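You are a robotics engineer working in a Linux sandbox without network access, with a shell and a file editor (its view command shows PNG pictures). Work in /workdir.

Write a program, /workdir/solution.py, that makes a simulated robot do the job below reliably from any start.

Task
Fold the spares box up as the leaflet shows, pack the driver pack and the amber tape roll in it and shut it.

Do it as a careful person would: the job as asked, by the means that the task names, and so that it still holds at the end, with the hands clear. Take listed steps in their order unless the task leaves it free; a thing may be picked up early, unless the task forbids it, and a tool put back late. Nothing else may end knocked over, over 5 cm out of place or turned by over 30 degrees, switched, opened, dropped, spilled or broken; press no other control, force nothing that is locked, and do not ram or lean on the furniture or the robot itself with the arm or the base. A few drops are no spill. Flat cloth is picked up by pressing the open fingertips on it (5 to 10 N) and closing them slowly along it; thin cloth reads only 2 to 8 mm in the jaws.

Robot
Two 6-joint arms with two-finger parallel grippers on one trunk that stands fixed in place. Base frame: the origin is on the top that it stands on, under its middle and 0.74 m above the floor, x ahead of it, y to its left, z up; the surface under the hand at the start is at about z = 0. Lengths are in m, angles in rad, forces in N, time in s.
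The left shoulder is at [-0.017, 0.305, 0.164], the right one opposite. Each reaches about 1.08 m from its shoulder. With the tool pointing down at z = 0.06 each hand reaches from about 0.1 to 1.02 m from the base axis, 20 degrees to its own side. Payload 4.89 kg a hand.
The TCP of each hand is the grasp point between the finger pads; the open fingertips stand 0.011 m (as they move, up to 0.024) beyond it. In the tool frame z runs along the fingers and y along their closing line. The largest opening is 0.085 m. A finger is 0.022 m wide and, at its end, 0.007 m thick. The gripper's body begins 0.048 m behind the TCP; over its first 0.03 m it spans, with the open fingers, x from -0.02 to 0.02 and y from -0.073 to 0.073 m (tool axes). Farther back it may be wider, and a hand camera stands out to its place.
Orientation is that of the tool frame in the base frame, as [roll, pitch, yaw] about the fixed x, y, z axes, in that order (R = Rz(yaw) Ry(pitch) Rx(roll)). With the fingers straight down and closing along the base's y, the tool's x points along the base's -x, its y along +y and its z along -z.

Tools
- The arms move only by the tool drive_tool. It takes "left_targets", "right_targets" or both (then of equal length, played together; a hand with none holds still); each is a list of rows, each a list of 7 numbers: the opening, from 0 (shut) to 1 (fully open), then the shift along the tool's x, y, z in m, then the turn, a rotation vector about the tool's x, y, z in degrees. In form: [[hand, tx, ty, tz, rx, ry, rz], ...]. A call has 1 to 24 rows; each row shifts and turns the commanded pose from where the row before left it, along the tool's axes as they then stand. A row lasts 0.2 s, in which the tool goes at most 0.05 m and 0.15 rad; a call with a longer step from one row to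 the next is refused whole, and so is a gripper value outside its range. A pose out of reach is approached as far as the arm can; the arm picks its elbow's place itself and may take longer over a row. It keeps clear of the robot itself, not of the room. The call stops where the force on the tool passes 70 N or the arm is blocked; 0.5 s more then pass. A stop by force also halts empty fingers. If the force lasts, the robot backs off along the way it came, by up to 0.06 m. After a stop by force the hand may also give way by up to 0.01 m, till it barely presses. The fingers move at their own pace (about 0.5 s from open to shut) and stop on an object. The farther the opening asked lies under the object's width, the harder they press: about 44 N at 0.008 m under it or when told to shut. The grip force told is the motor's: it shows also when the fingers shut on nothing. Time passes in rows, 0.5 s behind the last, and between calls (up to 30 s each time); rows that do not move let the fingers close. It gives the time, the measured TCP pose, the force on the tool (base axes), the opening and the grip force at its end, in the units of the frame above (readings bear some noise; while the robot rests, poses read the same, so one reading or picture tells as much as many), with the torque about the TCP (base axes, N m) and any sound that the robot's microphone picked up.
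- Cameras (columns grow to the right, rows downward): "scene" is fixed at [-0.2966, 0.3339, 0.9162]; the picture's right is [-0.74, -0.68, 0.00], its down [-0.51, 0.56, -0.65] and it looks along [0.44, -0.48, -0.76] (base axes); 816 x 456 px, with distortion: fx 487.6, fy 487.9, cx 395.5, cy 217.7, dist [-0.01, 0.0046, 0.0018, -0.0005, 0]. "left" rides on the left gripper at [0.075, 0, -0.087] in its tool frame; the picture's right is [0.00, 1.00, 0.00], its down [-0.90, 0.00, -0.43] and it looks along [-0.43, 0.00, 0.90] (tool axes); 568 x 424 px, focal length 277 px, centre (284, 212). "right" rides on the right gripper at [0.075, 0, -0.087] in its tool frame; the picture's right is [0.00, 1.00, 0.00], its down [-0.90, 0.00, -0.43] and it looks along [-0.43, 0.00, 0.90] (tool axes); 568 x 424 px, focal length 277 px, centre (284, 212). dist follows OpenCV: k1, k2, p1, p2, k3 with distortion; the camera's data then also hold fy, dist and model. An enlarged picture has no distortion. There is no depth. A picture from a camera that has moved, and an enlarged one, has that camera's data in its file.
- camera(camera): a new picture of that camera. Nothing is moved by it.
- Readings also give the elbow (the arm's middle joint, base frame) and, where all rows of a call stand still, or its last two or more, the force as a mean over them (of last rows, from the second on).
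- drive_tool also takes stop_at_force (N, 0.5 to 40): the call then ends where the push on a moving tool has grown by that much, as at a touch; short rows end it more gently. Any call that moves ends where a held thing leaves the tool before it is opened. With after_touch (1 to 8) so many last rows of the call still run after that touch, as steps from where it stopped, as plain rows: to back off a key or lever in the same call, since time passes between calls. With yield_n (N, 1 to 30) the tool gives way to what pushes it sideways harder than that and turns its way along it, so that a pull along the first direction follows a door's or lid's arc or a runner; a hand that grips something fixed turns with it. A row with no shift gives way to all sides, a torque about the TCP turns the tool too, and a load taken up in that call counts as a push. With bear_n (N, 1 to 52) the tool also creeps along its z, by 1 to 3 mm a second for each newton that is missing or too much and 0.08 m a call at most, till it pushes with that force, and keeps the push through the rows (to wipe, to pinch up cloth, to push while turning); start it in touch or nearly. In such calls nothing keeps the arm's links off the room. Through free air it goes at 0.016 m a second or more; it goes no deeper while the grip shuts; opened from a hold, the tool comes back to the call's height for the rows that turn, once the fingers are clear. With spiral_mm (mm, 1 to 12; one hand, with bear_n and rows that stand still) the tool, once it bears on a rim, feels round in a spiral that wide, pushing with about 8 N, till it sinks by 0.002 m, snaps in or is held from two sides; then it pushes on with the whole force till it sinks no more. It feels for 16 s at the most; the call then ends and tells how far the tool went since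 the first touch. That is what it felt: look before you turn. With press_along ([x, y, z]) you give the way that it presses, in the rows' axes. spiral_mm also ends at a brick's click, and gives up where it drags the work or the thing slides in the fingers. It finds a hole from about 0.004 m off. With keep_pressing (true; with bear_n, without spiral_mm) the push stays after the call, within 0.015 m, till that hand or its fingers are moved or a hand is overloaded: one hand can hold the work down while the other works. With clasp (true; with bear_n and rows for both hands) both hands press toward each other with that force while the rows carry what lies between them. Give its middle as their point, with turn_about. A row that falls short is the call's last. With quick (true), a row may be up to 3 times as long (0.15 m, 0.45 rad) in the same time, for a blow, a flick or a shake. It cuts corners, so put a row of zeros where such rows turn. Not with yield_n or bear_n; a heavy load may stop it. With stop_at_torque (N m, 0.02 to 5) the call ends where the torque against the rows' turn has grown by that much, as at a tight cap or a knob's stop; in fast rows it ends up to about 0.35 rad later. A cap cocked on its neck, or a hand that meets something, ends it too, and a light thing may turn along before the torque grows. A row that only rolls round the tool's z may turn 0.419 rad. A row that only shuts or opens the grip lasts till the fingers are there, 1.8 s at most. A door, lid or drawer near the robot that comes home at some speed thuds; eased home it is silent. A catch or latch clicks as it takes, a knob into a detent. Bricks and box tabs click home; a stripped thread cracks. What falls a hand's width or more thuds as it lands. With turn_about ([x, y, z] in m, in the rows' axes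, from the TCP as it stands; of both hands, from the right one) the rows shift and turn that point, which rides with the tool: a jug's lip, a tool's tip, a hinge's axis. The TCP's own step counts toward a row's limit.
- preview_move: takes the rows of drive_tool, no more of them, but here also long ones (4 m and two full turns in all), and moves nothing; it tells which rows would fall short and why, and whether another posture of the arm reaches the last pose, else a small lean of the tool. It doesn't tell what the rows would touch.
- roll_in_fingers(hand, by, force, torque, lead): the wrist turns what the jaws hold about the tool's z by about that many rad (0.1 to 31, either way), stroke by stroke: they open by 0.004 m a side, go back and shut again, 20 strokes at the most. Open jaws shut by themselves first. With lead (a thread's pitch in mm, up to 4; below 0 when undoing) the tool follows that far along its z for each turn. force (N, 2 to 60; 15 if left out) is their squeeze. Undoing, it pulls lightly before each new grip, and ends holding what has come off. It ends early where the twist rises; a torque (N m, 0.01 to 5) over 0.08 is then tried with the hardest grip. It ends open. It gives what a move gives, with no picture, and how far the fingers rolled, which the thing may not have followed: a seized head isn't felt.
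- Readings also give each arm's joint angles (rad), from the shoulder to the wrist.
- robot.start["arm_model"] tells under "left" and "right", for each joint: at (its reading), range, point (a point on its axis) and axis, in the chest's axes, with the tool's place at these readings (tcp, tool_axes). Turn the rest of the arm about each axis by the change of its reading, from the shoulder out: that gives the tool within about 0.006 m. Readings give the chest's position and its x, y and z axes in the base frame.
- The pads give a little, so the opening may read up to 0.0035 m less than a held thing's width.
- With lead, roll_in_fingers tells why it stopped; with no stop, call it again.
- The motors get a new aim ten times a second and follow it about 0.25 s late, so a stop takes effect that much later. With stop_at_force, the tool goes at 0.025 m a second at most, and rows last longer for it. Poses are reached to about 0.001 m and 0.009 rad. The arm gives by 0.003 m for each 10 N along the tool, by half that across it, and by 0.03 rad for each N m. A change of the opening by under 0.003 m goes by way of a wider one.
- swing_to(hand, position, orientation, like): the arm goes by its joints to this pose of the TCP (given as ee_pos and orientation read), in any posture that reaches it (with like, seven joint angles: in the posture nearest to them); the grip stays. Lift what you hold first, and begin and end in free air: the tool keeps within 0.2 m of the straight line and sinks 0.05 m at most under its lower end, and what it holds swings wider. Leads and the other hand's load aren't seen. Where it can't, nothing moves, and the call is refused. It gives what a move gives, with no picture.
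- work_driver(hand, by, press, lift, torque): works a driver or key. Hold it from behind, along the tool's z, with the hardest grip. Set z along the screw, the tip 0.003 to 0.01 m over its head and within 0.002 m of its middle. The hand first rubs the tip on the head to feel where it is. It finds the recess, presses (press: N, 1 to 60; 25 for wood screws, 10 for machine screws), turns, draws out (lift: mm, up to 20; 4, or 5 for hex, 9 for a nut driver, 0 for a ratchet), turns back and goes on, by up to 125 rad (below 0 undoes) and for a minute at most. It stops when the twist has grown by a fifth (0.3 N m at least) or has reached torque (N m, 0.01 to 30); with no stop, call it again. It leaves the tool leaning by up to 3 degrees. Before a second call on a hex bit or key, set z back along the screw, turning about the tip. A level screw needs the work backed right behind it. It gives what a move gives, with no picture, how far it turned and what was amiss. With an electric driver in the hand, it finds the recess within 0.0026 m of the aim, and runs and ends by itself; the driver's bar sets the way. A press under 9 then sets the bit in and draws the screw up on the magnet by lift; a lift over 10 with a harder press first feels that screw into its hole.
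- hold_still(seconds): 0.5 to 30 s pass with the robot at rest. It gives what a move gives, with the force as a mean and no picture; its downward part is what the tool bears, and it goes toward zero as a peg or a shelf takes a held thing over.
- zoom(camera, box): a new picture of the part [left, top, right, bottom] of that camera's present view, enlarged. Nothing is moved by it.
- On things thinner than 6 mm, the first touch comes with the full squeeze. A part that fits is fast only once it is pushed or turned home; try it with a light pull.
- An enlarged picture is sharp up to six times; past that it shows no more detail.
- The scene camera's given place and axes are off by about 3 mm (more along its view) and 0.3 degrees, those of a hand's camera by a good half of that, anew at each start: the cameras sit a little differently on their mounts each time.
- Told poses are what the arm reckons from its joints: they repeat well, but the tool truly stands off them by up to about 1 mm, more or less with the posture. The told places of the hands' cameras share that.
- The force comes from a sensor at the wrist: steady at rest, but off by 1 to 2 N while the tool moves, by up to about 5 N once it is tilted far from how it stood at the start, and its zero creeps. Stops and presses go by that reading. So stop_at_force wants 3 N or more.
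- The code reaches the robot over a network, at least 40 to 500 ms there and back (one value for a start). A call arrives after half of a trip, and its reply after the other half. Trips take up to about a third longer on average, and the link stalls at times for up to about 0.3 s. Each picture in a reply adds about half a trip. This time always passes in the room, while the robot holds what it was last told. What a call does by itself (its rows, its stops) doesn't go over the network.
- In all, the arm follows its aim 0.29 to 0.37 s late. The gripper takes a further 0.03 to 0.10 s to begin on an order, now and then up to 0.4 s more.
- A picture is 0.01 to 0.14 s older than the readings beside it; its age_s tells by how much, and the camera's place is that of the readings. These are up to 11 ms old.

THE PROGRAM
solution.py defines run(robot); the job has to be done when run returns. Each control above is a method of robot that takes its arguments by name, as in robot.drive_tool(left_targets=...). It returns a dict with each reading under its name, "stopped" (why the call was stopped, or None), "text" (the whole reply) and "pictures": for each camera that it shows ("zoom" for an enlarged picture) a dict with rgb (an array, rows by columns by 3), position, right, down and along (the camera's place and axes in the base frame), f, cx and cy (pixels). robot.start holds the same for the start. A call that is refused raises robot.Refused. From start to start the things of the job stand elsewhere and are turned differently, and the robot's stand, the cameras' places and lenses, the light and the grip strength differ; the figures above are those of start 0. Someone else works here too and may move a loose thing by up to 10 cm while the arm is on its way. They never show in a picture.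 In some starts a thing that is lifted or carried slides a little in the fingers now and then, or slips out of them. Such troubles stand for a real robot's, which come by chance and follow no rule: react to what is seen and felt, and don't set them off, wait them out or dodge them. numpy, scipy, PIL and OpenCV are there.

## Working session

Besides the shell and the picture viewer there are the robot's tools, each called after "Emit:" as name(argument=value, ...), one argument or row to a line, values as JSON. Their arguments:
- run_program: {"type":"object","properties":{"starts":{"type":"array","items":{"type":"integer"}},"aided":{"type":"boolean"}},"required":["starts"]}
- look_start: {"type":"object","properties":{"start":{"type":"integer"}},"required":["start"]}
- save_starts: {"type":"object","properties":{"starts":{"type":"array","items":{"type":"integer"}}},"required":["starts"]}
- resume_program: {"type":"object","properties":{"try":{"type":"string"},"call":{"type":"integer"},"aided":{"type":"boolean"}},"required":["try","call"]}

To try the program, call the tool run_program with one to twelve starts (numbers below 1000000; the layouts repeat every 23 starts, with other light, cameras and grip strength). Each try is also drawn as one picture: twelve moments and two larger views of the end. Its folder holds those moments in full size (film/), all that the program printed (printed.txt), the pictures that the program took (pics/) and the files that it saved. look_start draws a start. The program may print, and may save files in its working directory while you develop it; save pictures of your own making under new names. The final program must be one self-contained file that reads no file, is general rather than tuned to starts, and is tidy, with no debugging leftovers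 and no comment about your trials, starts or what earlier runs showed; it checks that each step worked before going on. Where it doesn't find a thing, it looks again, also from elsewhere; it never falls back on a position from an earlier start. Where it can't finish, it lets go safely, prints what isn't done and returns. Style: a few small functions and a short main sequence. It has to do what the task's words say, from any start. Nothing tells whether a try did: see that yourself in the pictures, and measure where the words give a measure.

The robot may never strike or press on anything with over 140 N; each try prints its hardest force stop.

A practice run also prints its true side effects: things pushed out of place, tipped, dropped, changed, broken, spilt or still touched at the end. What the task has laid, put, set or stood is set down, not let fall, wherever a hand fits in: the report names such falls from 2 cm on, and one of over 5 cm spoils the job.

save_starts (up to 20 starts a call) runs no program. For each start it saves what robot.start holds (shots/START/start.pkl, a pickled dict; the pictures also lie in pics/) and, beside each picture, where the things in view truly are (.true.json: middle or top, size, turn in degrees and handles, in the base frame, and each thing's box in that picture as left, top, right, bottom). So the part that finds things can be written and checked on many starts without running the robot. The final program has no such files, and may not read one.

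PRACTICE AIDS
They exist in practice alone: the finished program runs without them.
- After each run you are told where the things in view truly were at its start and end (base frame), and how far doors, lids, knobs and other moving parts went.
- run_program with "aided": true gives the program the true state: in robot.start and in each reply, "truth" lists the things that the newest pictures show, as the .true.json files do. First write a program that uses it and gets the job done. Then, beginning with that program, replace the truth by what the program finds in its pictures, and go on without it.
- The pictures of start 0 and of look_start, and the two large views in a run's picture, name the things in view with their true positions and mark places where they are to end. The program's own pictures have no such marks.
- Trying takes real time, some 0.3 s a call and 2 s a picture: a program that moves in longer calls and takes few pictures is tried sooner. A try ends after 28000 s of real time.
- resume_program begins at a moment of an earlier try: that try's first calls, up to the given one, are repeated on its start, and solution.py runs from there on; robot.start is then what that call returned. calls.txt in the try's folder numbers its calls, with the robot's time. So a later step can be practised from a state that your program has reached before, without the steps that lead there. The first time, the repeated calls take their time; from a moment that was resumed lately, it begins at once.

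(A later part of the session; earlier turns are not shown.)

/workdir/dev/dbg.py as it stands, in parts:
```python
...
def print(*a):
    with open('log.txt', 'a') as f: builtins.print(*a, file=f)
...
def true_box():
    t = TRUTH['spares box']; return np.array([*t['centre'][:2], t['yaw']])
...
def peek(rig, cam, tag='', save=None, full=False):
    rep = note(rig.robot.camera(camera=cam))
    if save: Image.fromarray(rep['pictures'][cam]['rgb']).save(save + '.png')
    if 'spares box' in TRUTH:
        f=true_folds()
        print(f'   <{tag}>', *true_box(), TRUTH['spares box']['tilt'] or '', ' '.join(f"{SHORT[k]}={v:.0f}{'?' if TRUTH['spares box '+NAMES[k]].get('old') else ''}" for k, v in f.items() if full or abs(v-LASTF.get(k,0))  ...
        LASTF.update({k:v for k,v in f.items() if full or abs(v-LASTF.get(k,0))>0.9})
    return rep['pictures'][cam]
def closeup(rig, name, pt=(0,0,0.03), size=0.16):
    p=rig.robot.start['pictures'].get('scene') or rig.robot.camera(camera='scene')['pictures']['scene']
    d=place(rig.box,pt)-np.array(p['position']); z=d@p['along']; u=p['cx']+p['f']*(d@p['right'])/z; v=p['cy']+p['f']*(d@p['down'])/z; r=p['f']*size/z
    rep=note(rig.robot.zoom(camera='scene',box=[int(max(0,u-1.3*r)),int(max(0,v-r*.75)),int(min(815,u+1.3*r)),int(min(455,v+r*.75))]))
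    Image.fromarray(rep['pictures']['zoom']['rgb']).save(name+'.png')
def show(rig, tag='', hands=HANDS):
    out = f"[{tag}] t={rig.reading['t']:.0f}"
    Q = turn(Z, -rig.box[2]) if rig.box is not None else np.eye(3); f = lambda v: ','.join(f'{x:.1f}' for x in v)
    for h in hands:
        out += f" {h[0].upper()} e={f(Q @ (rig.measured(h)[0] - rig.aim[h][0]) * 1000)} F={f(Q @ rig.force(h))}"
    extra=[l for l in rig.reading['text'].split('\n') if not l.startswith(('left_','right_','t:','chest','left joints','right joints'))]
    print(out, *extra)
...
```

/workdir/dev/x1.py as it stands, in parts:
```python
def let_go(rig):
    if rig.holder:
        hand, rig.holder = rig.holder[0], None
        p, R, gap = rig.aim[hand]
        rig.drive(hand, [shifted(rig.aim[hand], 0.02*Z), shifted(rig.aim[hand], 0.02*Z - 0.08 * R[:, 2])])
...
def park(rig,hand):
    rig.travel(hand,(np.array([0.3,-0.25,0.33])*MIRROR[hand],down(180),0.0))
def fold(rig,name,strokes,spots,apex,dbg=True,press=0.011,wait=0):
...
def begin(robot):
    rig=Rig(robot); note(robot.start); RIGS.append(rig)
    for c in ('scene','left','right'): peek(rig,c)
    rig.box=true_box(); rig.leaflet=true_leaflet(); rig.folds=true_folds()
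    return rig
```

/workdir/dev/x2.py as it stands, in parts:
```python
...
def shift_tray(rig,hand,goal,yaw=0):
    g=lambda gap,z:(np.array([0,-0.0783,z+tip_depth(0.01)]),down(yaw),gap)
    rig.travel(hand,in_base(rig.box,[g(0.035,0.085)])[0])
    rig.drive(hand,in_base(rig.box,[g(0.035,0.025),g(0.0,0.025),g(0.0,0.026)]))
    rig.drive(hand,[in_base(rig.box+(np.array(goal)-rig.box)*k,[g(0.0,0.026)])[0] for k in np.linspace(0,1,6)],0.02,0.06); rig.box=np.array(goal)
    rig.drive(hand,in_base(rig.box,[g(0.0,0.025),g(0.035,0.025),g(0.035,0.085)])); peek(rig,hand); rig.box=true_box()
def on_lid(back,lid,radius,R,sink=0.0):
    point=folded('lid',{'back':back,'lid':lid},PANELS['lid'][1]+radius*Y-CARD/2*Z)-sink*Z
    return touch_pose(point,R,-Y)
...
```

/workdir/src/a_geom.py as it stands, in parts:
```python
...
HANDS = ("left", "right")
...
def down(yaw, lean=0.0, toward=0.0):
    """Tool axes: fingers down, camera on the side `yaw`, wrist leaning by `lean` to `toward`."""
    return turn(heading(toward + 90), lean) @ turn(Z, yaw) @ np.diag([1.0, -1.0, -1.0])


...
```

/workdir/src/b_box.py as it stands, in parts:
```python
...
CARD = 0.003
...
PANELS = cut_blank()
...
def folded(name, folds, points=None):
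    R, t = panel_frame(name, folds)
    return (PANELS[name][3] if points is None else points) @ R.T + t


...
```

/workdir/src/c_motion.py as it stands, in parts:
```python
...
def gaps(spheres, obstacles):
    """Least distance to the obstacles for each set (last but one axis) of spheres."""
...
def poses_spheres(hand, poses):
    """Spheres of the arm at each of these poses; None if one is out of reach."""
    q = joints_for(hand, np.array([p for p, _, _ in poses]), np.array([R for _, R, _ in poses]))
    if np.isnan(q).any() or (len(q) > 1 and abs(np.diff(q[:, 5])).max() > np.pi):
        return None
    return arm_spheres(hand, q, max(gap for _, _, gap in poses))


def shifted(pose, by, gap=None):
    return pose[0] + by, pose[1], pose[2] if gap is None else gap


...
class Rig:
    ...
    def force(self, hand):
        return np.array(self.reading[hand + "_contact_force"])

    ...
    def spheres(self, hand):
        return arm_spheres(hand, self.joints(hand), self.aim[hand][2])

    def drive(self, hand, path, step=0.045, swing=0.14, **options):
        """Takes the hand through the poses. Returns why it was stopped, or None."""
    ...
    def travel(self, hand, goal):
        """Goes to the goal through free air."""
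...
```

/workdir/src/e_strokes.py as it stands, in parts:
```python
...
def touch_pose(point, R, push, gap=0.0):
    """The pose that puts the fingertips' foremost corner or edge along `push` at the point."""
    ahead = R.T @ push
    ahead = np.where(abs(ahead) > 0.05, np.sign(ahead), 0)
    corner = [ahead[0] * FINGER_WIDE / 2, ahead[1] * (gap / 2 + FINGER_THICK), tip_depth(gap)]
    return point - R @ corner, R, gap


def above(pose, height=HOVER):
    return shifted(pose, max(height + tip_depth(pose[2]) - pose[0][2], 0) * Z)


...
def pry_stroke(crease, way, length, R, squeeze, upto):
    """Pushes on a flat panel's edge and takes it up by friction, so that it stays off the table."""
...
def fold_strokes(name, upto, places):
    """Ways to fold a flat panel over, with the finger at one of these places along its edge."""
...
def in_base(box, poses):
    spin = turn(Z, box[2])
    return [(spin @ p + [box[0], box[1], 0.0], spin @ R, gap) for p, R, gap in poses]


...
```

View /workdir/tmp/a.png

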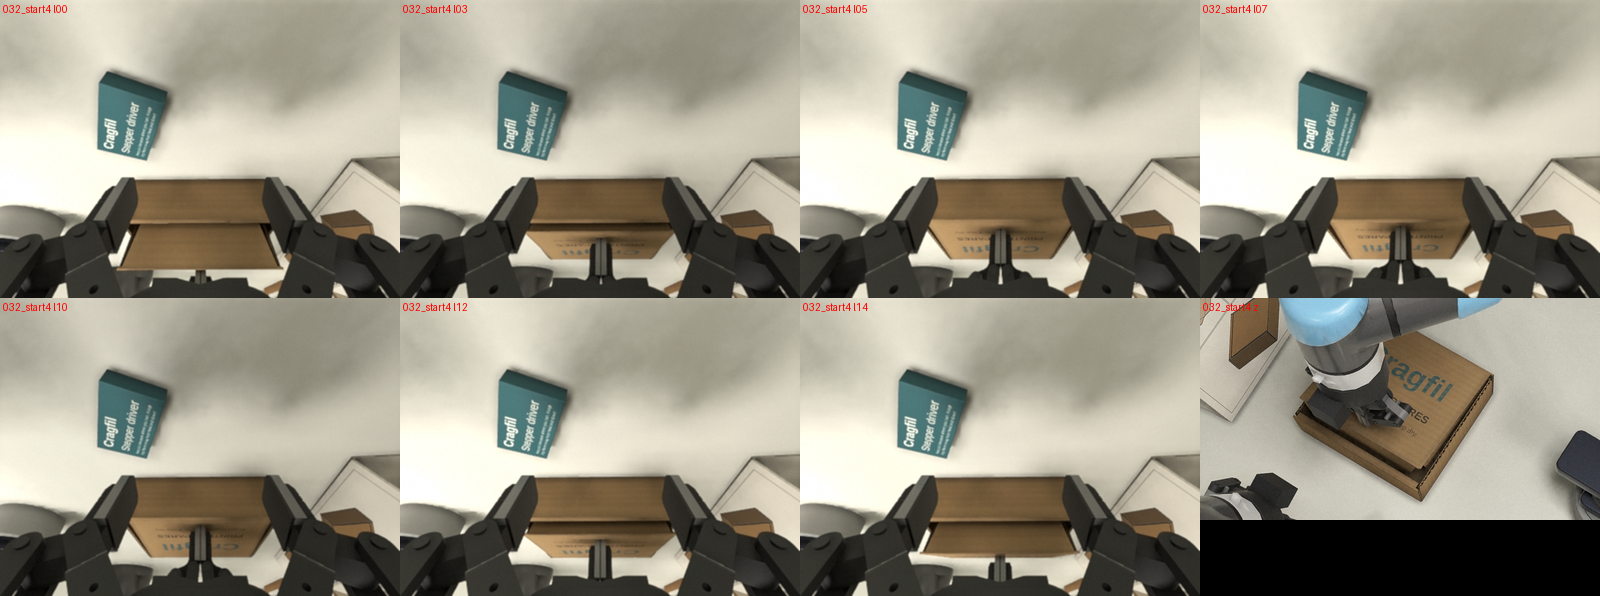

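```bash
cd /workdir && cat >> dev/x2.py <<'E'
def on_flap(lid,flap,d,R,back=88):
    point=folded('flap',{'back':back,'lid':lid+90-back,'flap':flap},PANELS['flap'][1]+d*Y-CARD/2*Z)
    return touch_pose(point,R,Y)
def side_hold(rig,hand,s,yaw=90):
    tw=0 if s>0 else 180
    R=down(tw+yaw,25,tw)
    pose=in_base(rig.box,[touch_pose(np.array([s*0.085,0.0,0.0537]),R,-s*X)])[0]; ax=pose[1][:,2]
    rig.travel(hand,shifted(pose,-0.04*ax))
    rig.drive(hand,[shifted(pose,0.004*Z),shifted(pose,-0.007*Z)],0.005); rig.holder=(hand,pose)
E
cat > dev/e16.py <<'E'
def run(robot):
    rig=begin(robot)
    if rig.folds.get('flap',0)<10:
        for h in HANDS: rig.aim[h]=shifted(rig.aim[h],0*Z,0.0)
        rig.holder=('left',rig.aim['left']); let_go(rig); park(rig,'right')
        shift_tray(rig,'left',(0.28,0.04,180))
        for s,m in ((1,'+'),(-1,'-')):
            fold(rig,'wing'+m,fold_strokes('wing'+m,160,(-0.02,0.0)),[(-s*0.055,0.21),(-s*0.04,0.18)],{'wing'+m:150},wait=12); rig.box=true_box()
        fold(rig,'flap',fold_strokes('flap',108,(-0.02,0,0.02)),[(0,0.15),(0,0.12)],{'flap':108}); rig.box=true_box()
        let_go(rig)
        for h in HANDS: park(rig,h)
        closeup(rig,'y')
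    hand='right'
    side_hold(rig,'left',1); show(rig,'hold'); peek(rig,'left',save='l00'); rig.box=true_box()
    R=down(90)
    st=pry_stroke(np.array([0,0.0817,CARD/2]),Y,0.2054,R,0.005,45)[:2]
    st[1]=(st[1][0],0.012)
    out=touch_pose(np.array([0,0.33,0.006]),R,-Y)
    st[0]=([above(out),out],0.04)
    st+=[([shifted(out,0.1*Z)],0.015),([out]+[on_lid(a,0,0.153,R,0.014) for a in (6,12,20,30,45,60)],0.02),([on_lid(a,0,0.153,R,0.014) for a in (70,80,89)],0.02)]
    st+=[([shifted(on_lid(89,a,0.138,R),-0.03*X) for a in L],0.012) for L in ((10,20,30),(40,50))]
    st+=[([shifted(on_flap(a,f,d,R),-0.03*X) for a,f,d in L],0.008) for L in ([(56,60,0.0)],[(57,68,0.022)],[(63,80,0.024)],[(68,95,0.024)],[(72,103,0.024)],[(76,102,0.024)],[(79,100,0.024)])]
    e=st[-1][0][-1]
    st+=[([shifted(e,-0.012*Y),shifted(e,-0.012*Y+0.06*Z)],0.01)]
    st+=[([shifted(on_lid(89,a,0.14,R),-0.03*X) for a in L],0.01) for L in ((66,82),(88,),(93,),(95,))]
    st+=[([shifted(st[-1][0][-1],0.08*Z)],0.01)]
    print('gap',gaps(poses_spheres(hand,in_base(rig.box,[p for l,_ in st for p in l])),rig.spheres('left')).min())
    rig.travel(hand,in_base(rig.box,st[0][0])[0])
    for i,(leg,step) in enumerate(st):
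        stop=rig.drive(hand,in_base(rig.box,leg),step); show(rig,i); peek(rig,hand,save=f'r{i:02d}')
        if i>0: peek(rig,'left',save=f'l{i:02d}')
        if stop or np.linalg.norm(rig.force(hand))>30: return
    let_go(rig)
    for h in HANDS: park(rig,h)
    closeup(rig,'z',(0,0.0,0.02),0.18); peek(rig,'left',full=True)
E
dev/b x1 x2 e16 zz
```

```text
(no output)
```

```bash
cd /workdir && ls && ls dev src runs | head -100 && cat src/a_geom.py src/b_box.py
```

```text
__pycache__
dev
pics
runs
shots
solution.py
src
start0
tmp
dev:
b
dbg.py
e1.py
e10.py
e11.py
e12.py
e13.py
e14.py
e15.py
e16.py
e2.py
e3.py
e4.py
e5.py
e6.py
e7.py
e8.py
e9.py
l
lib0.py
m.py
x1.py
x2.py
zz.py

runs:
002_start1
004_start2
005_start4
006_start4
007_start4
008_start4
009_start4
010_start7
012_start4
013_start4
014_start4
015_start4
016_start4
017_start4
018_start4
019_start4
020_start4
021_start4
022_start4
023_start4
024_start4
025_start4
026_start4
027_start4
028_start4
029_start4
030_start4
031_start4
032_start4

src:
a_geom.py
b_box.py
c_motion.py
e_strokes.py
"""Fold the spares box, pack the driver pack and the amber tape roll in it, and shut it."""
import itertools

import cv2
import numpy as np
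from scipy import ndimage, optimize
from scipy.spatial.distance import cdist
from scipy.spatial.transform import Rotation

HANDS = ("left", "right")
X, Y, Z = np.eye(3)


class Failed(Exception):
    """A step could not be done."""


# ---------------------------------------------------------------- geometry

def turn(axis, degrees):
    return Rotation.from_rotvec(np.radians(degrees) * np.asarray(axis, float)).as_matrix()


def heading(degrees):
    return np.array([np.cos(np.radians(degrees)), np.sin(np.radians(degrees)), 0.0])


def down(yaw, lean=0.0, toward=0.0):
    """Tool axes: fingers down, camera on the side `yaw`, wrist leaning by `lean` to `toward`."""
    return turn(heading(toward + 90), lean) @ turn(Z, yaw) @ np.diag([1.0, -1.0, -1.0])


def place(pose, points):
    """Base-frame places of points given in the frame pose = (x, y, yaw) on the table."""
    return np.asarray(points, float) @ turn(Z, pose[2]).T + [pose[0], pose[1], 0.0]


def local(pose, points):
    return (np.asarray(points, float) - [pose[0], pose[1], 0.0]) @ turn(Z, pose[2])


def wrap(degrees):
    return (degrees + 180.0) % 360.0 - 180.0


def other(hand):
    return HANDS[hand == "left"]


# ---------------------------------------------------------------- the arms

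ARM_FOOT = np.array([0.06, -0.42, 0.164])       # right arm; the left one is its mirror image
UPPER, FORE, SIDESTEP, WRIST, TOOL = 0.425, 0.392, 0.134, 0.1, 0.242
JOINT_LOW = np.array([-2.93, -1.62, 0.25, -1.11, 0.25, -3.0])
JOINT_HIGH = np.array([2.93, 1.92, 2.80, 4.72, 2.89, 3.0])
MIRROR = {"left": np.array([1.0, -1.0, 1.0]), "right": np.ones(3)}
FULL_OPEN, FINGER_WIDE, FINGER_THICK = 0.085, 0.022, 0.007


def tip_depth(gap):
    """How far the fingertips stand beyond the TCP at this opening."""
    return np.interp(gap, [0, 0.013, 0.026, 0.038, 0.051, 0.064, 0.075, 0.085],
                     [0.0233, 0.0237, 0.0233, 0.0222, 0.0203, 0.0174, 0.0141, 0.0104])


def joints_for(hand, p, R):
    """Elbow-up joint angles for (arrays of) tool poses; NaN where there are none."""
    m = MIRROR[hand]
    tx, tz = R[..., 0] * m, R[..., 2] * m
    w = p * m - TOOL * tz - ARM_FOOT
    with np.errstate(invalid="ignore"):
        pan = np.arctan2(w[..., 1], w[..., 0]) - np.arcsin(SIDESTEP / np.hypot(w[..., 0], w[..., 1]))
        out = np.stack([np.cos(pan), np.sin(pan), 0 * pan], -1)
        side = np.cross(Z, out)
        link = np.cross(tz, side)
        link /= np.linalg.norm(link, axis=-1, keepdims=True)
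        w = w - WRIST * link
        far, high = (w * out).sum(-1), w[..., 2]
        elbow = np.arccos((far ** 2 + high ** 2 - UPPER ** 2 - FORE ** 2) / (2 * UPPER * FORE))
        lift = np.arctan2(far, high) - np.arctan2(FORE * np.sin(elbow), UPPER + FORE * np.cos(elbow))
        pitch = lift + elbow + np.arctan2(link[..., 2], (link * out).sum(-1))
        roll = np.arctan2((np.cross(tx, link) * tz).sum(-1), -(tx * link).sum(-1))
        q = np.stack([pan, lift, elbow, pitch, np.arccos((tz * side).sum(-1)), roll], -1)
        return np.where(((q > JOINT_LOW) & (q < JOINT_HIGH)).all(-1, keepdims=True), q, np.nan)


def skeleton(hand, q):
    """Shoulder, elbow, wrist, sideways axis, wrist link, TCP and tool axes at joint angles q."""
    pan, lift, elbow, pitch, bend, roll = (q[..., i, None] for i in range(6))
    out = np.cos(pan) * X + np.sin(pan) * Y
    side = np.cross(Z, out)
    knee = ARM_FOOT + UPPER * (np.sin(lift) * out + np.cos(lift) * Z)
    wrist = knee + FORE * (np.sin(lift + elbow) * out + np.cos(lift + elbow) * Z)
    link = np.cos(pitch - lift - elbow) * out + np.sin(pitch - lift - elbow) * Z
    tz = np.cos(bend) * side + np.sin(bend) * np.cross(side, link)
    tx = -np.cos(roll) * link - np.sin(roll) * np.cross(tz, link)
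    tcp = wrist + SIDESTEP * side + WRIST * link + TOOL * tz
    m = MIRROR[hand]
    axes = np.stack([tx * m, np.cross(tz * m, tx * m), tz * m], -1)
    return (ARM_FOOT + 0 * knee) * m, knee * m, wrist * m, side * m, link * m, tcp * m, axes


def chain(a, b, radius, count):
    """Spheres (x, y, z, radius) from a to b."""
    share = np.linspace(0, 1, count)[:, None]
    centres = np.asarray(a)[..., None, :] * (1 - share) + np.asarray(b)[..., None, :] * share
    return np.concatenate([centres, np.full_like(centres[..., :1], radius)], -1)


def gripper_spheres(gap):
    """The gripper with its camera, in the tool frame."""
    half, tip = gap / 2, tip_depth(gap)
    spheres = [[0, 0, -0.072, 0.028], [0.083, 0, -0.099, 0.023], [0.055, 0, -0.115, 0.012],
               [-0.038, 0, -0.1, 0.027]]
    for s in (-1, 1):
        spheres += [[0, s * (half + 0.004), tip - 0.01, 0.012], [0, s * (half + 0.006), tip - 0.028, 0.012],
                    [0, s * (half + 0.018), tip - 0.052, 0.018], [0, s * (0.034 + half * 0.6), tip - 0.072, 0.02],
                    [0, s * (0.046 + half * 0.25), tip - 0.092, 0.021]]
    return np.array(spheres)


def arm_spheres(hand, q, gap):
    foot, knee, wrist, side, link, tcp, axes = skeleton(hand, q)
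    hub, tz, grip = wrist + SIDESTEP * side, axes[..., 2], gripper_spheres(gap)
    centres = tcp[..., None, :] + grip[:, :3] @ np.swapaxes(axes, -1, -2)
    return np.concatenate([
        chain(foot - 0.13 * Z, foot + 0.01 * Z, 0.074, 3),
        chain(foot + 0.08 * side, foot + 0.15 * side, 0.068, 2),
        chain(foot + 0.138 * side, knee + 0.138 * side, 0.055, 10)[..., 1:-1, :],
        chain(knee + 0.15 * side, knee + 0.015 * side, 0.066, 3),
        chain(knee + 0.007 * side, wrist + 0.007 * side, 0.045, 10)[..., 1:-1, :],
        chain(wrist - 0.01 * side, hub, 0.045, 4),
        chain(hub - 0.02 * link, hub + 0.06 * link, 0.045, 3),
        chain(tcp - 0.26 * tz, tcp - 0.12 * tz, 0.043, 6),
        np.concatenate([centres, np.broadcast_to(grip[:, 3:], centres[..., :1].shape)], -1)], -2)


TRUNK_LINKS, HAND_LINKS = slice(0, 13), slice(26, None)
MAST = np.concatenate([chain([-0.01, 0, 0.025], [-0.01, 0, 0.03], 0.048, 1),
                       chain([0.028, 0, 0.072], [-0.06, 0, 0.072], 0.034, 4),
                       chain([-0.02, 0, 0.1], [-0.14, 0, 0.8], 0.024, 26)])


# ---------------------------------------------------------------- the blank
# Its frame: origin under the middle of the floor panel, y toward the lid. Outlines are in mm.

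CARD = 0.003


def both_halves(half):
    return half + [(-x, y) for x, y in reversed(half)]


def cut_blank():
    """name -> (parent, a point of the crease, the way from it into the panel, outline)."""
    panels = {
        "floor": (None, (0, 0), Y, both_halves([(86.3, -81.7), (86.3, 81.7)])),
        "front": ("floor", (0, -81.7), -Y, both_halves([(87.8, -132.6), (87.8, -81.7)])),
        "rim": ("front", (0, -132.6), -Y, both_halves([(84, -139.4), (84, -132.6)])),
        "inner": ("rim", (0, -139.4), -Y, both_halves(
            [(30, -187.5), (32, -190.5), (63, -190.5), (65, -187.5), (81, -187.5), (84, -139.4)])),
        "back": ("floor", (0, 81.7), Y, both_halves([(86.3, 81.7), (86.3, 132.6)])),
        "lid": ("back", (0, 132.6), Y, both_halves([(82.2, 132.6), (82.2, 285.6)])),
        "flap": ("lid", (0, 285.6), Y, both_halves([(76.5, 285.6), (64.7, 327.6)]))}
    for s, mark in ((-1, "-"), (1, "+")):
        wing = [(82.2, 138.2), (91, 140), (100, 146), (110, 157), (118, 171), (124, 186), (124, 262), (82.2, 278.5)]
        side = [(86.3, -78.8), (137.2, -78.8), (137.2, 78.8), (86.3, 78.8)]
        ear = [(89.3, 78.8), (135.3, 78.8), (135.3, 117), (125, 137), (89.3, 137)]
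        panels["wing" + mark] = ("lid", (s * 82.2, 222), s * X, [(s * x, y) for x, y in wing])
        panels["side" + mark] = ("floor", (s * 86.3, 0), s * X, [(s * x, y) for x, y in side])
        for e, end in ((-1, "front ear"), (1, "back ear")):
            panels[end + mark] = ("side" + mark, (s * 112, e * 78.3), e * Y, [(s * x, e * y) for x, y in ear])
    lay = lambda mm: np.c_[np.reshape(mm, (-1, 2)) / 1000, np.full(np.size(mm) // 2, CARD / 2)]
    return {name: (parent, lay(crease)[0], way, lay(outline)) for name, (parent, crease, way, outline) in panels.items()}


PANELS = cut_blank()


def panel_frame(name, folds):
    """Turn and shift that take a panel from the flat blank to where the folds (degrees) put it."""
    parent, crease, way, _ = PANELS[name]
    if parent is None:
        return np.eye(3), np.zeros(3)
    R, t = panel_frame(parent, folds)
    if not folds.get(name):
        return R, t
    bend = turn(np.cross(way, Z), folds[name])
    return R @ bend, t + R @ (crease - bend @ crease)


def folded(name, folds, points=None):
    R, t = panel_frame(name, folds)
    return (PANELS[name][3] if points is None else points) @ R.T + t


def panel_points(name, spacing=0.018):
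    outline = PANELS[name][3]
    low, high = outline.min(0), outline.max(0)
    xs, ys = (np.linspace(low[i], high[i], 2 + int((high[i] - low[i]) / spacing)) for i in (0, 1))
    return np.array([[x, y, CARD / 2] for x in xs for y in ys])


def box_spheres(pose, folds, skip=()):
    """The raised panels as small spheres."""
    points = np.concatenate([folded(name, folds, panel_points(name)) for name in PANELS if name not in skip])
    points = place(pose, points[points[:, 2] > 0.012])
    return np.c_[points, np.full(len(points), 0.002)]
```

```bash
cd /workdir && cat src/c_motion.py src/e_strokes.py
```

```text
# ---------------------------------------------------------------- clearance

LEAFLET_HALF, LEAFLET_TOP = 0.21, np.array([0.147, 0.265])     # from the middle of its lower edge
LEAFLET_DEEP = 0.195


def gaps(spheres, obstacles):
    """Least distance to the obstacles for each set (last but one axis) of spheres."""
    if not len(obstacles):
        return np.full(spheres.shape[:-2], 1.0)
    flat = spheres.reshape(-1, 4)
    apart = (cdist(flat[:, :3], obstacles[:, :3]) - obstacles[:, 3]).min(1) - flat[:, 3]
    return apart.reshape(spheres.shape[:-1]).min(-1)


def leaflet_gaps(spheres, leaflet):
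    if leaflet is None:
        return np.full(spheres.shape[:-2], 1.0)
    x, y, z = np.moveaxis(local(leaflet, spheres[..., :3]), -1, 0)
    up = np.clip((y * LEAFLET_TOP[0] + z * LEAFLET_TOP[1]) / (LEAFLET_TOP @ LEAFLET_TOP), 0, 1)
    face = np.hypot(y - up * LEAFLET_TOP[0], z - up * LEAFLET_TOP[1])
    prop = np.hypot(np.maximum(y - LEAFLET_DEEP, 0), np.maximum(z - LEAFLET_TOP[1], 0))
    across = np.where(y * LEAFLET_TOP[1] > np.minimum(z, LEAFLET_TOP[1]) * LEAFLET_TOP[0], prop, face)
    return (np.hypot(across, np.maximum(abs(x) - LEAFLET_HALF, 0)) - spheres[..., 3]).min(-1)


def room_gaps(spheres, leaflet):
    """Clearance of an arm from the mast, the leaflet, the table and its own trunk."""
    hand, trunk = spheres[..., HAND_LINKS, None, :], spheres[..., None, TRUNK_LINKS, :]
    own = (np.linalg.norm(hand[..., :3] - trunk[..., :3], axis=-1) - hand[..., 3] - trunk[..., 3]).min((-1, -2))
    moving = spheres[..., 5:, :]
    table = (moving[..., :-10, 2] - moving[..., :-10, 3]).min(-1)
    return np.minimum.reduce([own, table, gaps(moving, MAST), leaflet_gaps(moving, leaflet)])


def poses_spheres(hand, poses):
    """Spheres of the arm at each of these poses; None if one is out of reach."""
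    q = joints_for(hand, np.array([p for p, _, _ in poses]), np.array([R for _, R, _ in poses]))
    if np.isnan(q).any() or (len(q) > 1 and abs(np.diff(q[:, 5])).max() > np.pi):
        return None
    return arm_spheres(hand, q, max(gap for _, _, gap in poses))


def shifted(pose, by, gap=None):
    return pose[0] + by, pose[1], pose[2] if gap is None else gap


# ---------------------------------------------------------------- motion

class Rig:
    """The robot, its commanded poses (position, axes, opening) and what is known to be around it."""

    def __init__(self, robot):
        self.robot, self.reading = robot, robot.start
        self.aim = {hand: (*self.measured(hand), min(self.opening(hand), FULL_OPEN)) for hand in HANDS}
        self.leaflet = self.box = self.holder = None
        self.folds, self.items = {}, {}
        self.random = np.random.default_rng(0)

    def measured(self, hand):
        turned = Rotation.from_euler("xyz", self.reading[hand + "_orientation"])
        return np.array(self.reading[hand + "_ee_pos"]), turned.as_matrix()

    def opening(self, hand):
        return self.reading[hand + "_opening"]

    def force(self, hand):
        return np.array(self.reading[hand + "_contact_force"])

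    def joints(self, hand):
        return np.delete(self.reading[hand + "_joint angles"], 2)

    def spheres(self, hand):
        return arm_spheres(hand, self.joints(hand), self.aim[hand][2])

    def drive(self, hand, path, step=0.045, swing=0.14, **options):
        """Takes the hand through the poses. Returns why it was stopped, or None."""
        todo = fine_steps([self.aim[hand]] + list(path), step, swing)
        while todo:
            now, todo = todo[:24], todo[24:]
            rows = [row_between(a, b) for a, b in zip([self.aim[hand]] + now, now)]
            self.reading = self.robot.drive_tool(**{hand + "_targets": rows}, **options)
            self.aim[hand] = now[-1]
            if self.reading["stopped"]:
                for each in HANDS:
                    self.aim[each] = (*self.measured(each), self.aim[each][2])
                return self.reading["stopped"]
        return None

    def obstacles(self):
        things = [[[*pose[:2], 0.0, 0.045]] for pose in self.items.values()]
        return np.concatenate([np.zeros((0, 4)), *things] + ([box_spheres(self.box, self.folds)] if self.box is not None else []))

    def route(self, hand, goal):
        """Joint angles along a clear way to the goal, or None."""
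        start, end = joints_for(hand, *self.aim[hand][:2]), joints_for(hand, *goal[:2])
        start = self.joints(hand) if np.isnan(start).any() else start
        if np.isnan(end).any():
            return None
        things, mate = self.obstacles(), self.spheres(other(hand))

        def clearance(q):
            spheres = arm_spheres(hand, q, goal[2])
            low = spheres[..., -10:, 2].min(-1) - 0.02
            return np.minimum.reduce([room_gaps(spheres, self.leaflet), gaps(spheres, mate),
                                      gaps(spheres[..., 20:, :], things), low])

        at_ends = clearance(np.array([start, end]))
        for stops in self.detours(hand, goal, start, end):
            corners = np.array([start, *stops, end])
            if np.isnan(corners).any():
                continue
            q = np.concatenate([np.linspace(a, b, 2 + int(abs(b - a).max() / 0.05))[1:] for a, b in zip(corners, corners[1:])])
            need = np.minimum.reduce([np.full(len(q), 0.025)] + [
                gap - 0.003 + 0.03 * abs(q - edge).max(1) for gap, edge in zip(at_ends, (start, end))])
            if (clearance(q[::5]) >= need[::5]).all() and (clearance(q) >= need).all():
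                return q
        return None

    def detours(self, hand, goal, start, end):
        yield []
        over = lambda pose, z: joints_for(hand, np.r_[pose[0][:2], max(z, pose[0][2])], pose[1])
        for z in (0.13, 0.18, 0.25, 0.33):
            yield [over(self.aim[hand], z), over(goal, z)]
        for spread in np.linspace(0.1, 0.7, 200):
            z = self.random.uniform(0.1, 0.35)
            a, b = over(self.aim[hand], z), over(goal, z)
            a, b = np.where(np.isnan(a), start, a), np.where(np.isnan(b), end, b)
            middle = (a + b) / 2 + spread * self.random.normal(size=6) * [1, 0.7, 0.7, 0, 0, 0]
            middle[3] = middle[1] + middle[2]
            middle = np.clip(middle, JOINT_LOW, JOINT_HIGH)
            yield [a, np.r_[middle[:5], a[5]], np.r_[middle[:5], b[5]], b]

    def travel(self, hand, goal):
        """Goes to the goal through free air."""
        q = self.route(hand, goal)
        if q is None:
            raise Failed(f"the {hand} arm has no clear way")
        tcp, axes = skeleton(hand, q)[5:]
        stop = self.drive(hand, thinned([self.aim[hand]] + [(p, R, goal[2]) for p, R in zip(tcp, axes)]))
        if not stop and 0.0025 < np.linalg.norm(self.measured(hand)[0] - goal[0]) < 0.02:
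            self.aim[hand] = (*self.measured(hand), goal[2])
            stop = self.drive(hand, [goal])
        if stop or np.linalg.norm(self.measured(hand)[0] - goal[0]) > 0.008:
            raise Failed(f"the {hand} arm was held up: {stop}")


def angle_between(a, b):
    return Rotation.from_matrix(a[1].T @ b[1]).as_rotvec()


def row_between(a, b):
    row = [np.clip(b[2] / FULL_OPEN, 0, 1), *a[1].T @ (b[0] - a[0]), *np.degrees(angle_between(a, b))]
    return [float(value) for value in row]


def fine_steps(path, step, swing):
    steps = []
    for a, b in zip(path, path[1:]):
        spin = angle_between(a, b)
        count = int(np.ceil(max(np.linalg.norm(b[0] - a[0]) / step, np.linalg.norm(spin) / swing, 1)))
        for share in np.arange(1, count + 1) / count:
            steps.append((a[0] + share * (b[0] - a[0]), a[1] @ Rotation.from_rotvec(share * spin).as_matrix(), b[2]))
    return steps


def thinned(path):
    """Leaves out the poses that one row can skip."""
    kept = [path[0]]
    for pose, following in zip(path[1:], path[2:]):
        if np.linalg.norm(following[0] - kept[-1][0]) > 0.045 or np.linalg.norm(angle_between(kept[-1], following)) > 0.14:
            kept.append(pose)
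    return kept[1:] + [path[-1]]


# ---------------------------------------------------------------- strokes
# A stroke is a list of legs (poses in the blank's frame, metres a row).

HOVER = 0.085


def touch_pose(point, R, push, gap=0.0):
    """The pose that puts the fingertips' foremost corner or edge along `push` at the point."""
    ahead = R.T @ push
    ahead = np.where(abs(ahead) > 0.05, np.sign(ahead), 0)
    corner = [ahead[0] * FINGER_WIDE / 2, ahead[1] * (gap / 2 + FINGER_THICK), tip_depth(gap)]
    return point - R @ corner, R, gap


def above(pose, height=HOVER):
    return shifted(pose, max(height + tip_depth(pose[2]) - pose[0][2], 0) * Z)


def arc(crease, way, radius, degrees):
    return crease + radius * (np.cos(np.radians(degrees)) * way + np.sin(np.radians(degrees)) * Z)


def pry_stroke(crease, way, length, R, squeeze, upto):
    """Pushes on a flat panel's edge and takes it up by friction, so that it stays off the table."""
    at = lambda point: touch_pose(point - 0.0008 * Z, R, -way)
    outside = at(crease + (length + 0.006) * way)
    rise = [at(arc(crease, way, length - squeeze, a)) for a in np.linspace(0, upto, 7)]
    return [([above(outside), shifted(outside, 0.008 * Z)], 0.04), ([outside, outside, rise[0]] + rise, 0.005),
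            ([at(crease + (length + 0.006) * way + 0.8 * length * Z)], 0.012)]


def crease_stroke(crease, way, length, R, start, upto):
    """Catches a panel that stands at `start` by its edge and folds it over to `upto`."""
    reach = 0.01

    def at(a):
        face = CARD / 2 * (np.sin(np.radians(a)) * way - np.cos(np.radians(a)) * Z)
        tip = arc(crease, way, length - 0.002, a) - reach * Z if a < 90 else arc(crease, way, length - reach - 0.002, a)
        return touch_pose(np.maximum(tip + face, [-1, -1, 0.003]), R, -way)

    outside = touch_pose(crease + (length + 0.006) * way + 0.003 * Z, R, -way)
    over = [at(a) for a in np.linspace(start, upto, 2 + int((upto - start) / 12))]
    back = [shifted(at(a), 0.004 * way) for a in np.linspace(upto - 20, sprung(upto) - 8, 4)]
    return [([outside], 0.03), (over + [over[-1]], 0.01), (back + [above(shifted(back[-1], 0.008 * way))], 0.03)]


def sprung(degrees):
    """Where a crease comes to rest after it was folded this far."""
    return max(0.6 * (degrees - 15), 0)


def fold_strokes(name, upto, places):
    """Ways to fold a flat panel over, with the finger at one of these places along its edge."""
    _, crease, way, outline = PANELS[name]
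    length = ((outline - crease) @ way).max()
    for along, flip in itertools.product(places, (0, 180)):
        R, at = down(np.degrees(np.arctan2(way[1], way[0])) + flip), crease + along * abs(np.cross(way, Z))
        yield pry_stroke(at, way, length, R, 0.007, 55) + crease_stroke(at, way, length, R, 22, upto)


def ear_strokes(name, folds, upto):
    """Ways to swing an ear in round the end of its raised side wall."""
    _, crease, way, _ = PANELS[name]
    corners = np.array([[x * 0.011, y * 0.012, z] for x in (-1, 1) for y in (-1, 1) for z in (-0.006, -0.022)])
    for yaw in range(0, 360, 45):
        R, path = down(yaw), []
        for a in [-18, *np.linspace(5, upto, 12), upto, upto - 35, sprung(upto) + 10, sprung(upto) - 20]:
            frame, shift = panel_frame(name, {**folds, name: a})
            outward = -frame[:, 2]
            spot = frame @ (crease + 0.036 * way) + shift
            depth = CARD / 2 - (corners @ R.T @ outward).min()
            flat = outward * [1, 1, 0]
            path.append((spot + depth * flat / (flat @ flat) + tip_depth(0) * Z, R, 0.0))
        yield [([above(path[0]), path[0]], 0.04), (path[1:-3], 0.016), (path[-3:] + [above(path[-1])], 0.04)]


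def in_base(box, poses):
    spin = turn(Z, box[2])
    return [(spin @ p + [box[0], box[1], 0.0], spin @ R, gap) for p, R, gap in poses]


def hold_poses(spots):
    """Ways to stand the shut fingers on these spots of card."""
    leans = [(0, 0)] + [(22, toward) for toward in range(0, 360, 45)]
    poses = []
    for (x, y), (lean, toward), yaw in itertools.product(spots, leans, range(0, 360, 90)):
        poses.append(touch_pose(np.array([x, y, CARD]), down(toward + yaw, lean, toward), -Z))
    return poses


def key_poses(stroke):
    poses = [pose for leg, _ in stroke for pose in leg]
    ends = [leg[-1] for leg, _ in stroke]
    return [poses[0]] + ends + poses[3::5]


def plan_fold(rig, box, strokes, holds, things, enough=0.025):
    """The clearest pairing of a stroke by one hand with a hold by the other: (clearance, hand, stroke, hold)."""
    best, best_score = (-1.0, None, None, None), -1.0
    holds = in_base(box, holds)
    for hand in HANDS:
        mate = other(hand)
        q = joints_for(mate, np.array([p for p, _, _ in holds]), np.array([R for _, R, _ in holds]))
        usable = np.flatnonzero(~np.isnan(q[:, 0]))
        if not len(usable):
            continue
        standing = arm_spheres(mate, q[usable], 0.0)
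        free = np.minimum(room_gaps(standing, rig.leaflet), gaps(standing[:, -16:], things) + 0.017)
        effort = abs(q[usable] - rig.joints(mate)).sum(1)
        for stroke in strokes:
            keys = in_base(box, key_poses(stroke))
            moving = poses_spheres(hand, keys)
            if moving is None:
                continue
            clear = np.minimum(free, room_gaps(moving, rig.leaflet).min())
            cost = 0.0012 * (effort + abs(joints_for(hand, *keys[0][:2]) - rig.joints(hand)).sum())
            hopeful = np.flatnonzero(np.minimum(clear, enough) - cost > best_score)
            if not len(hopeful):
                continue
            clear = np.minimum(clear[hopeful], gaps(standing[hopeful], moving.reshape(-1, 4)))
            score = np.minimum(clear, enough) - cost[hopeful]
            if score.max() > best_score:
                best_score = score.max()
                best = (clear[score.argmax()], hand, stroke, holds[usable[hopeful[score.argmax()]]])
    return best
```

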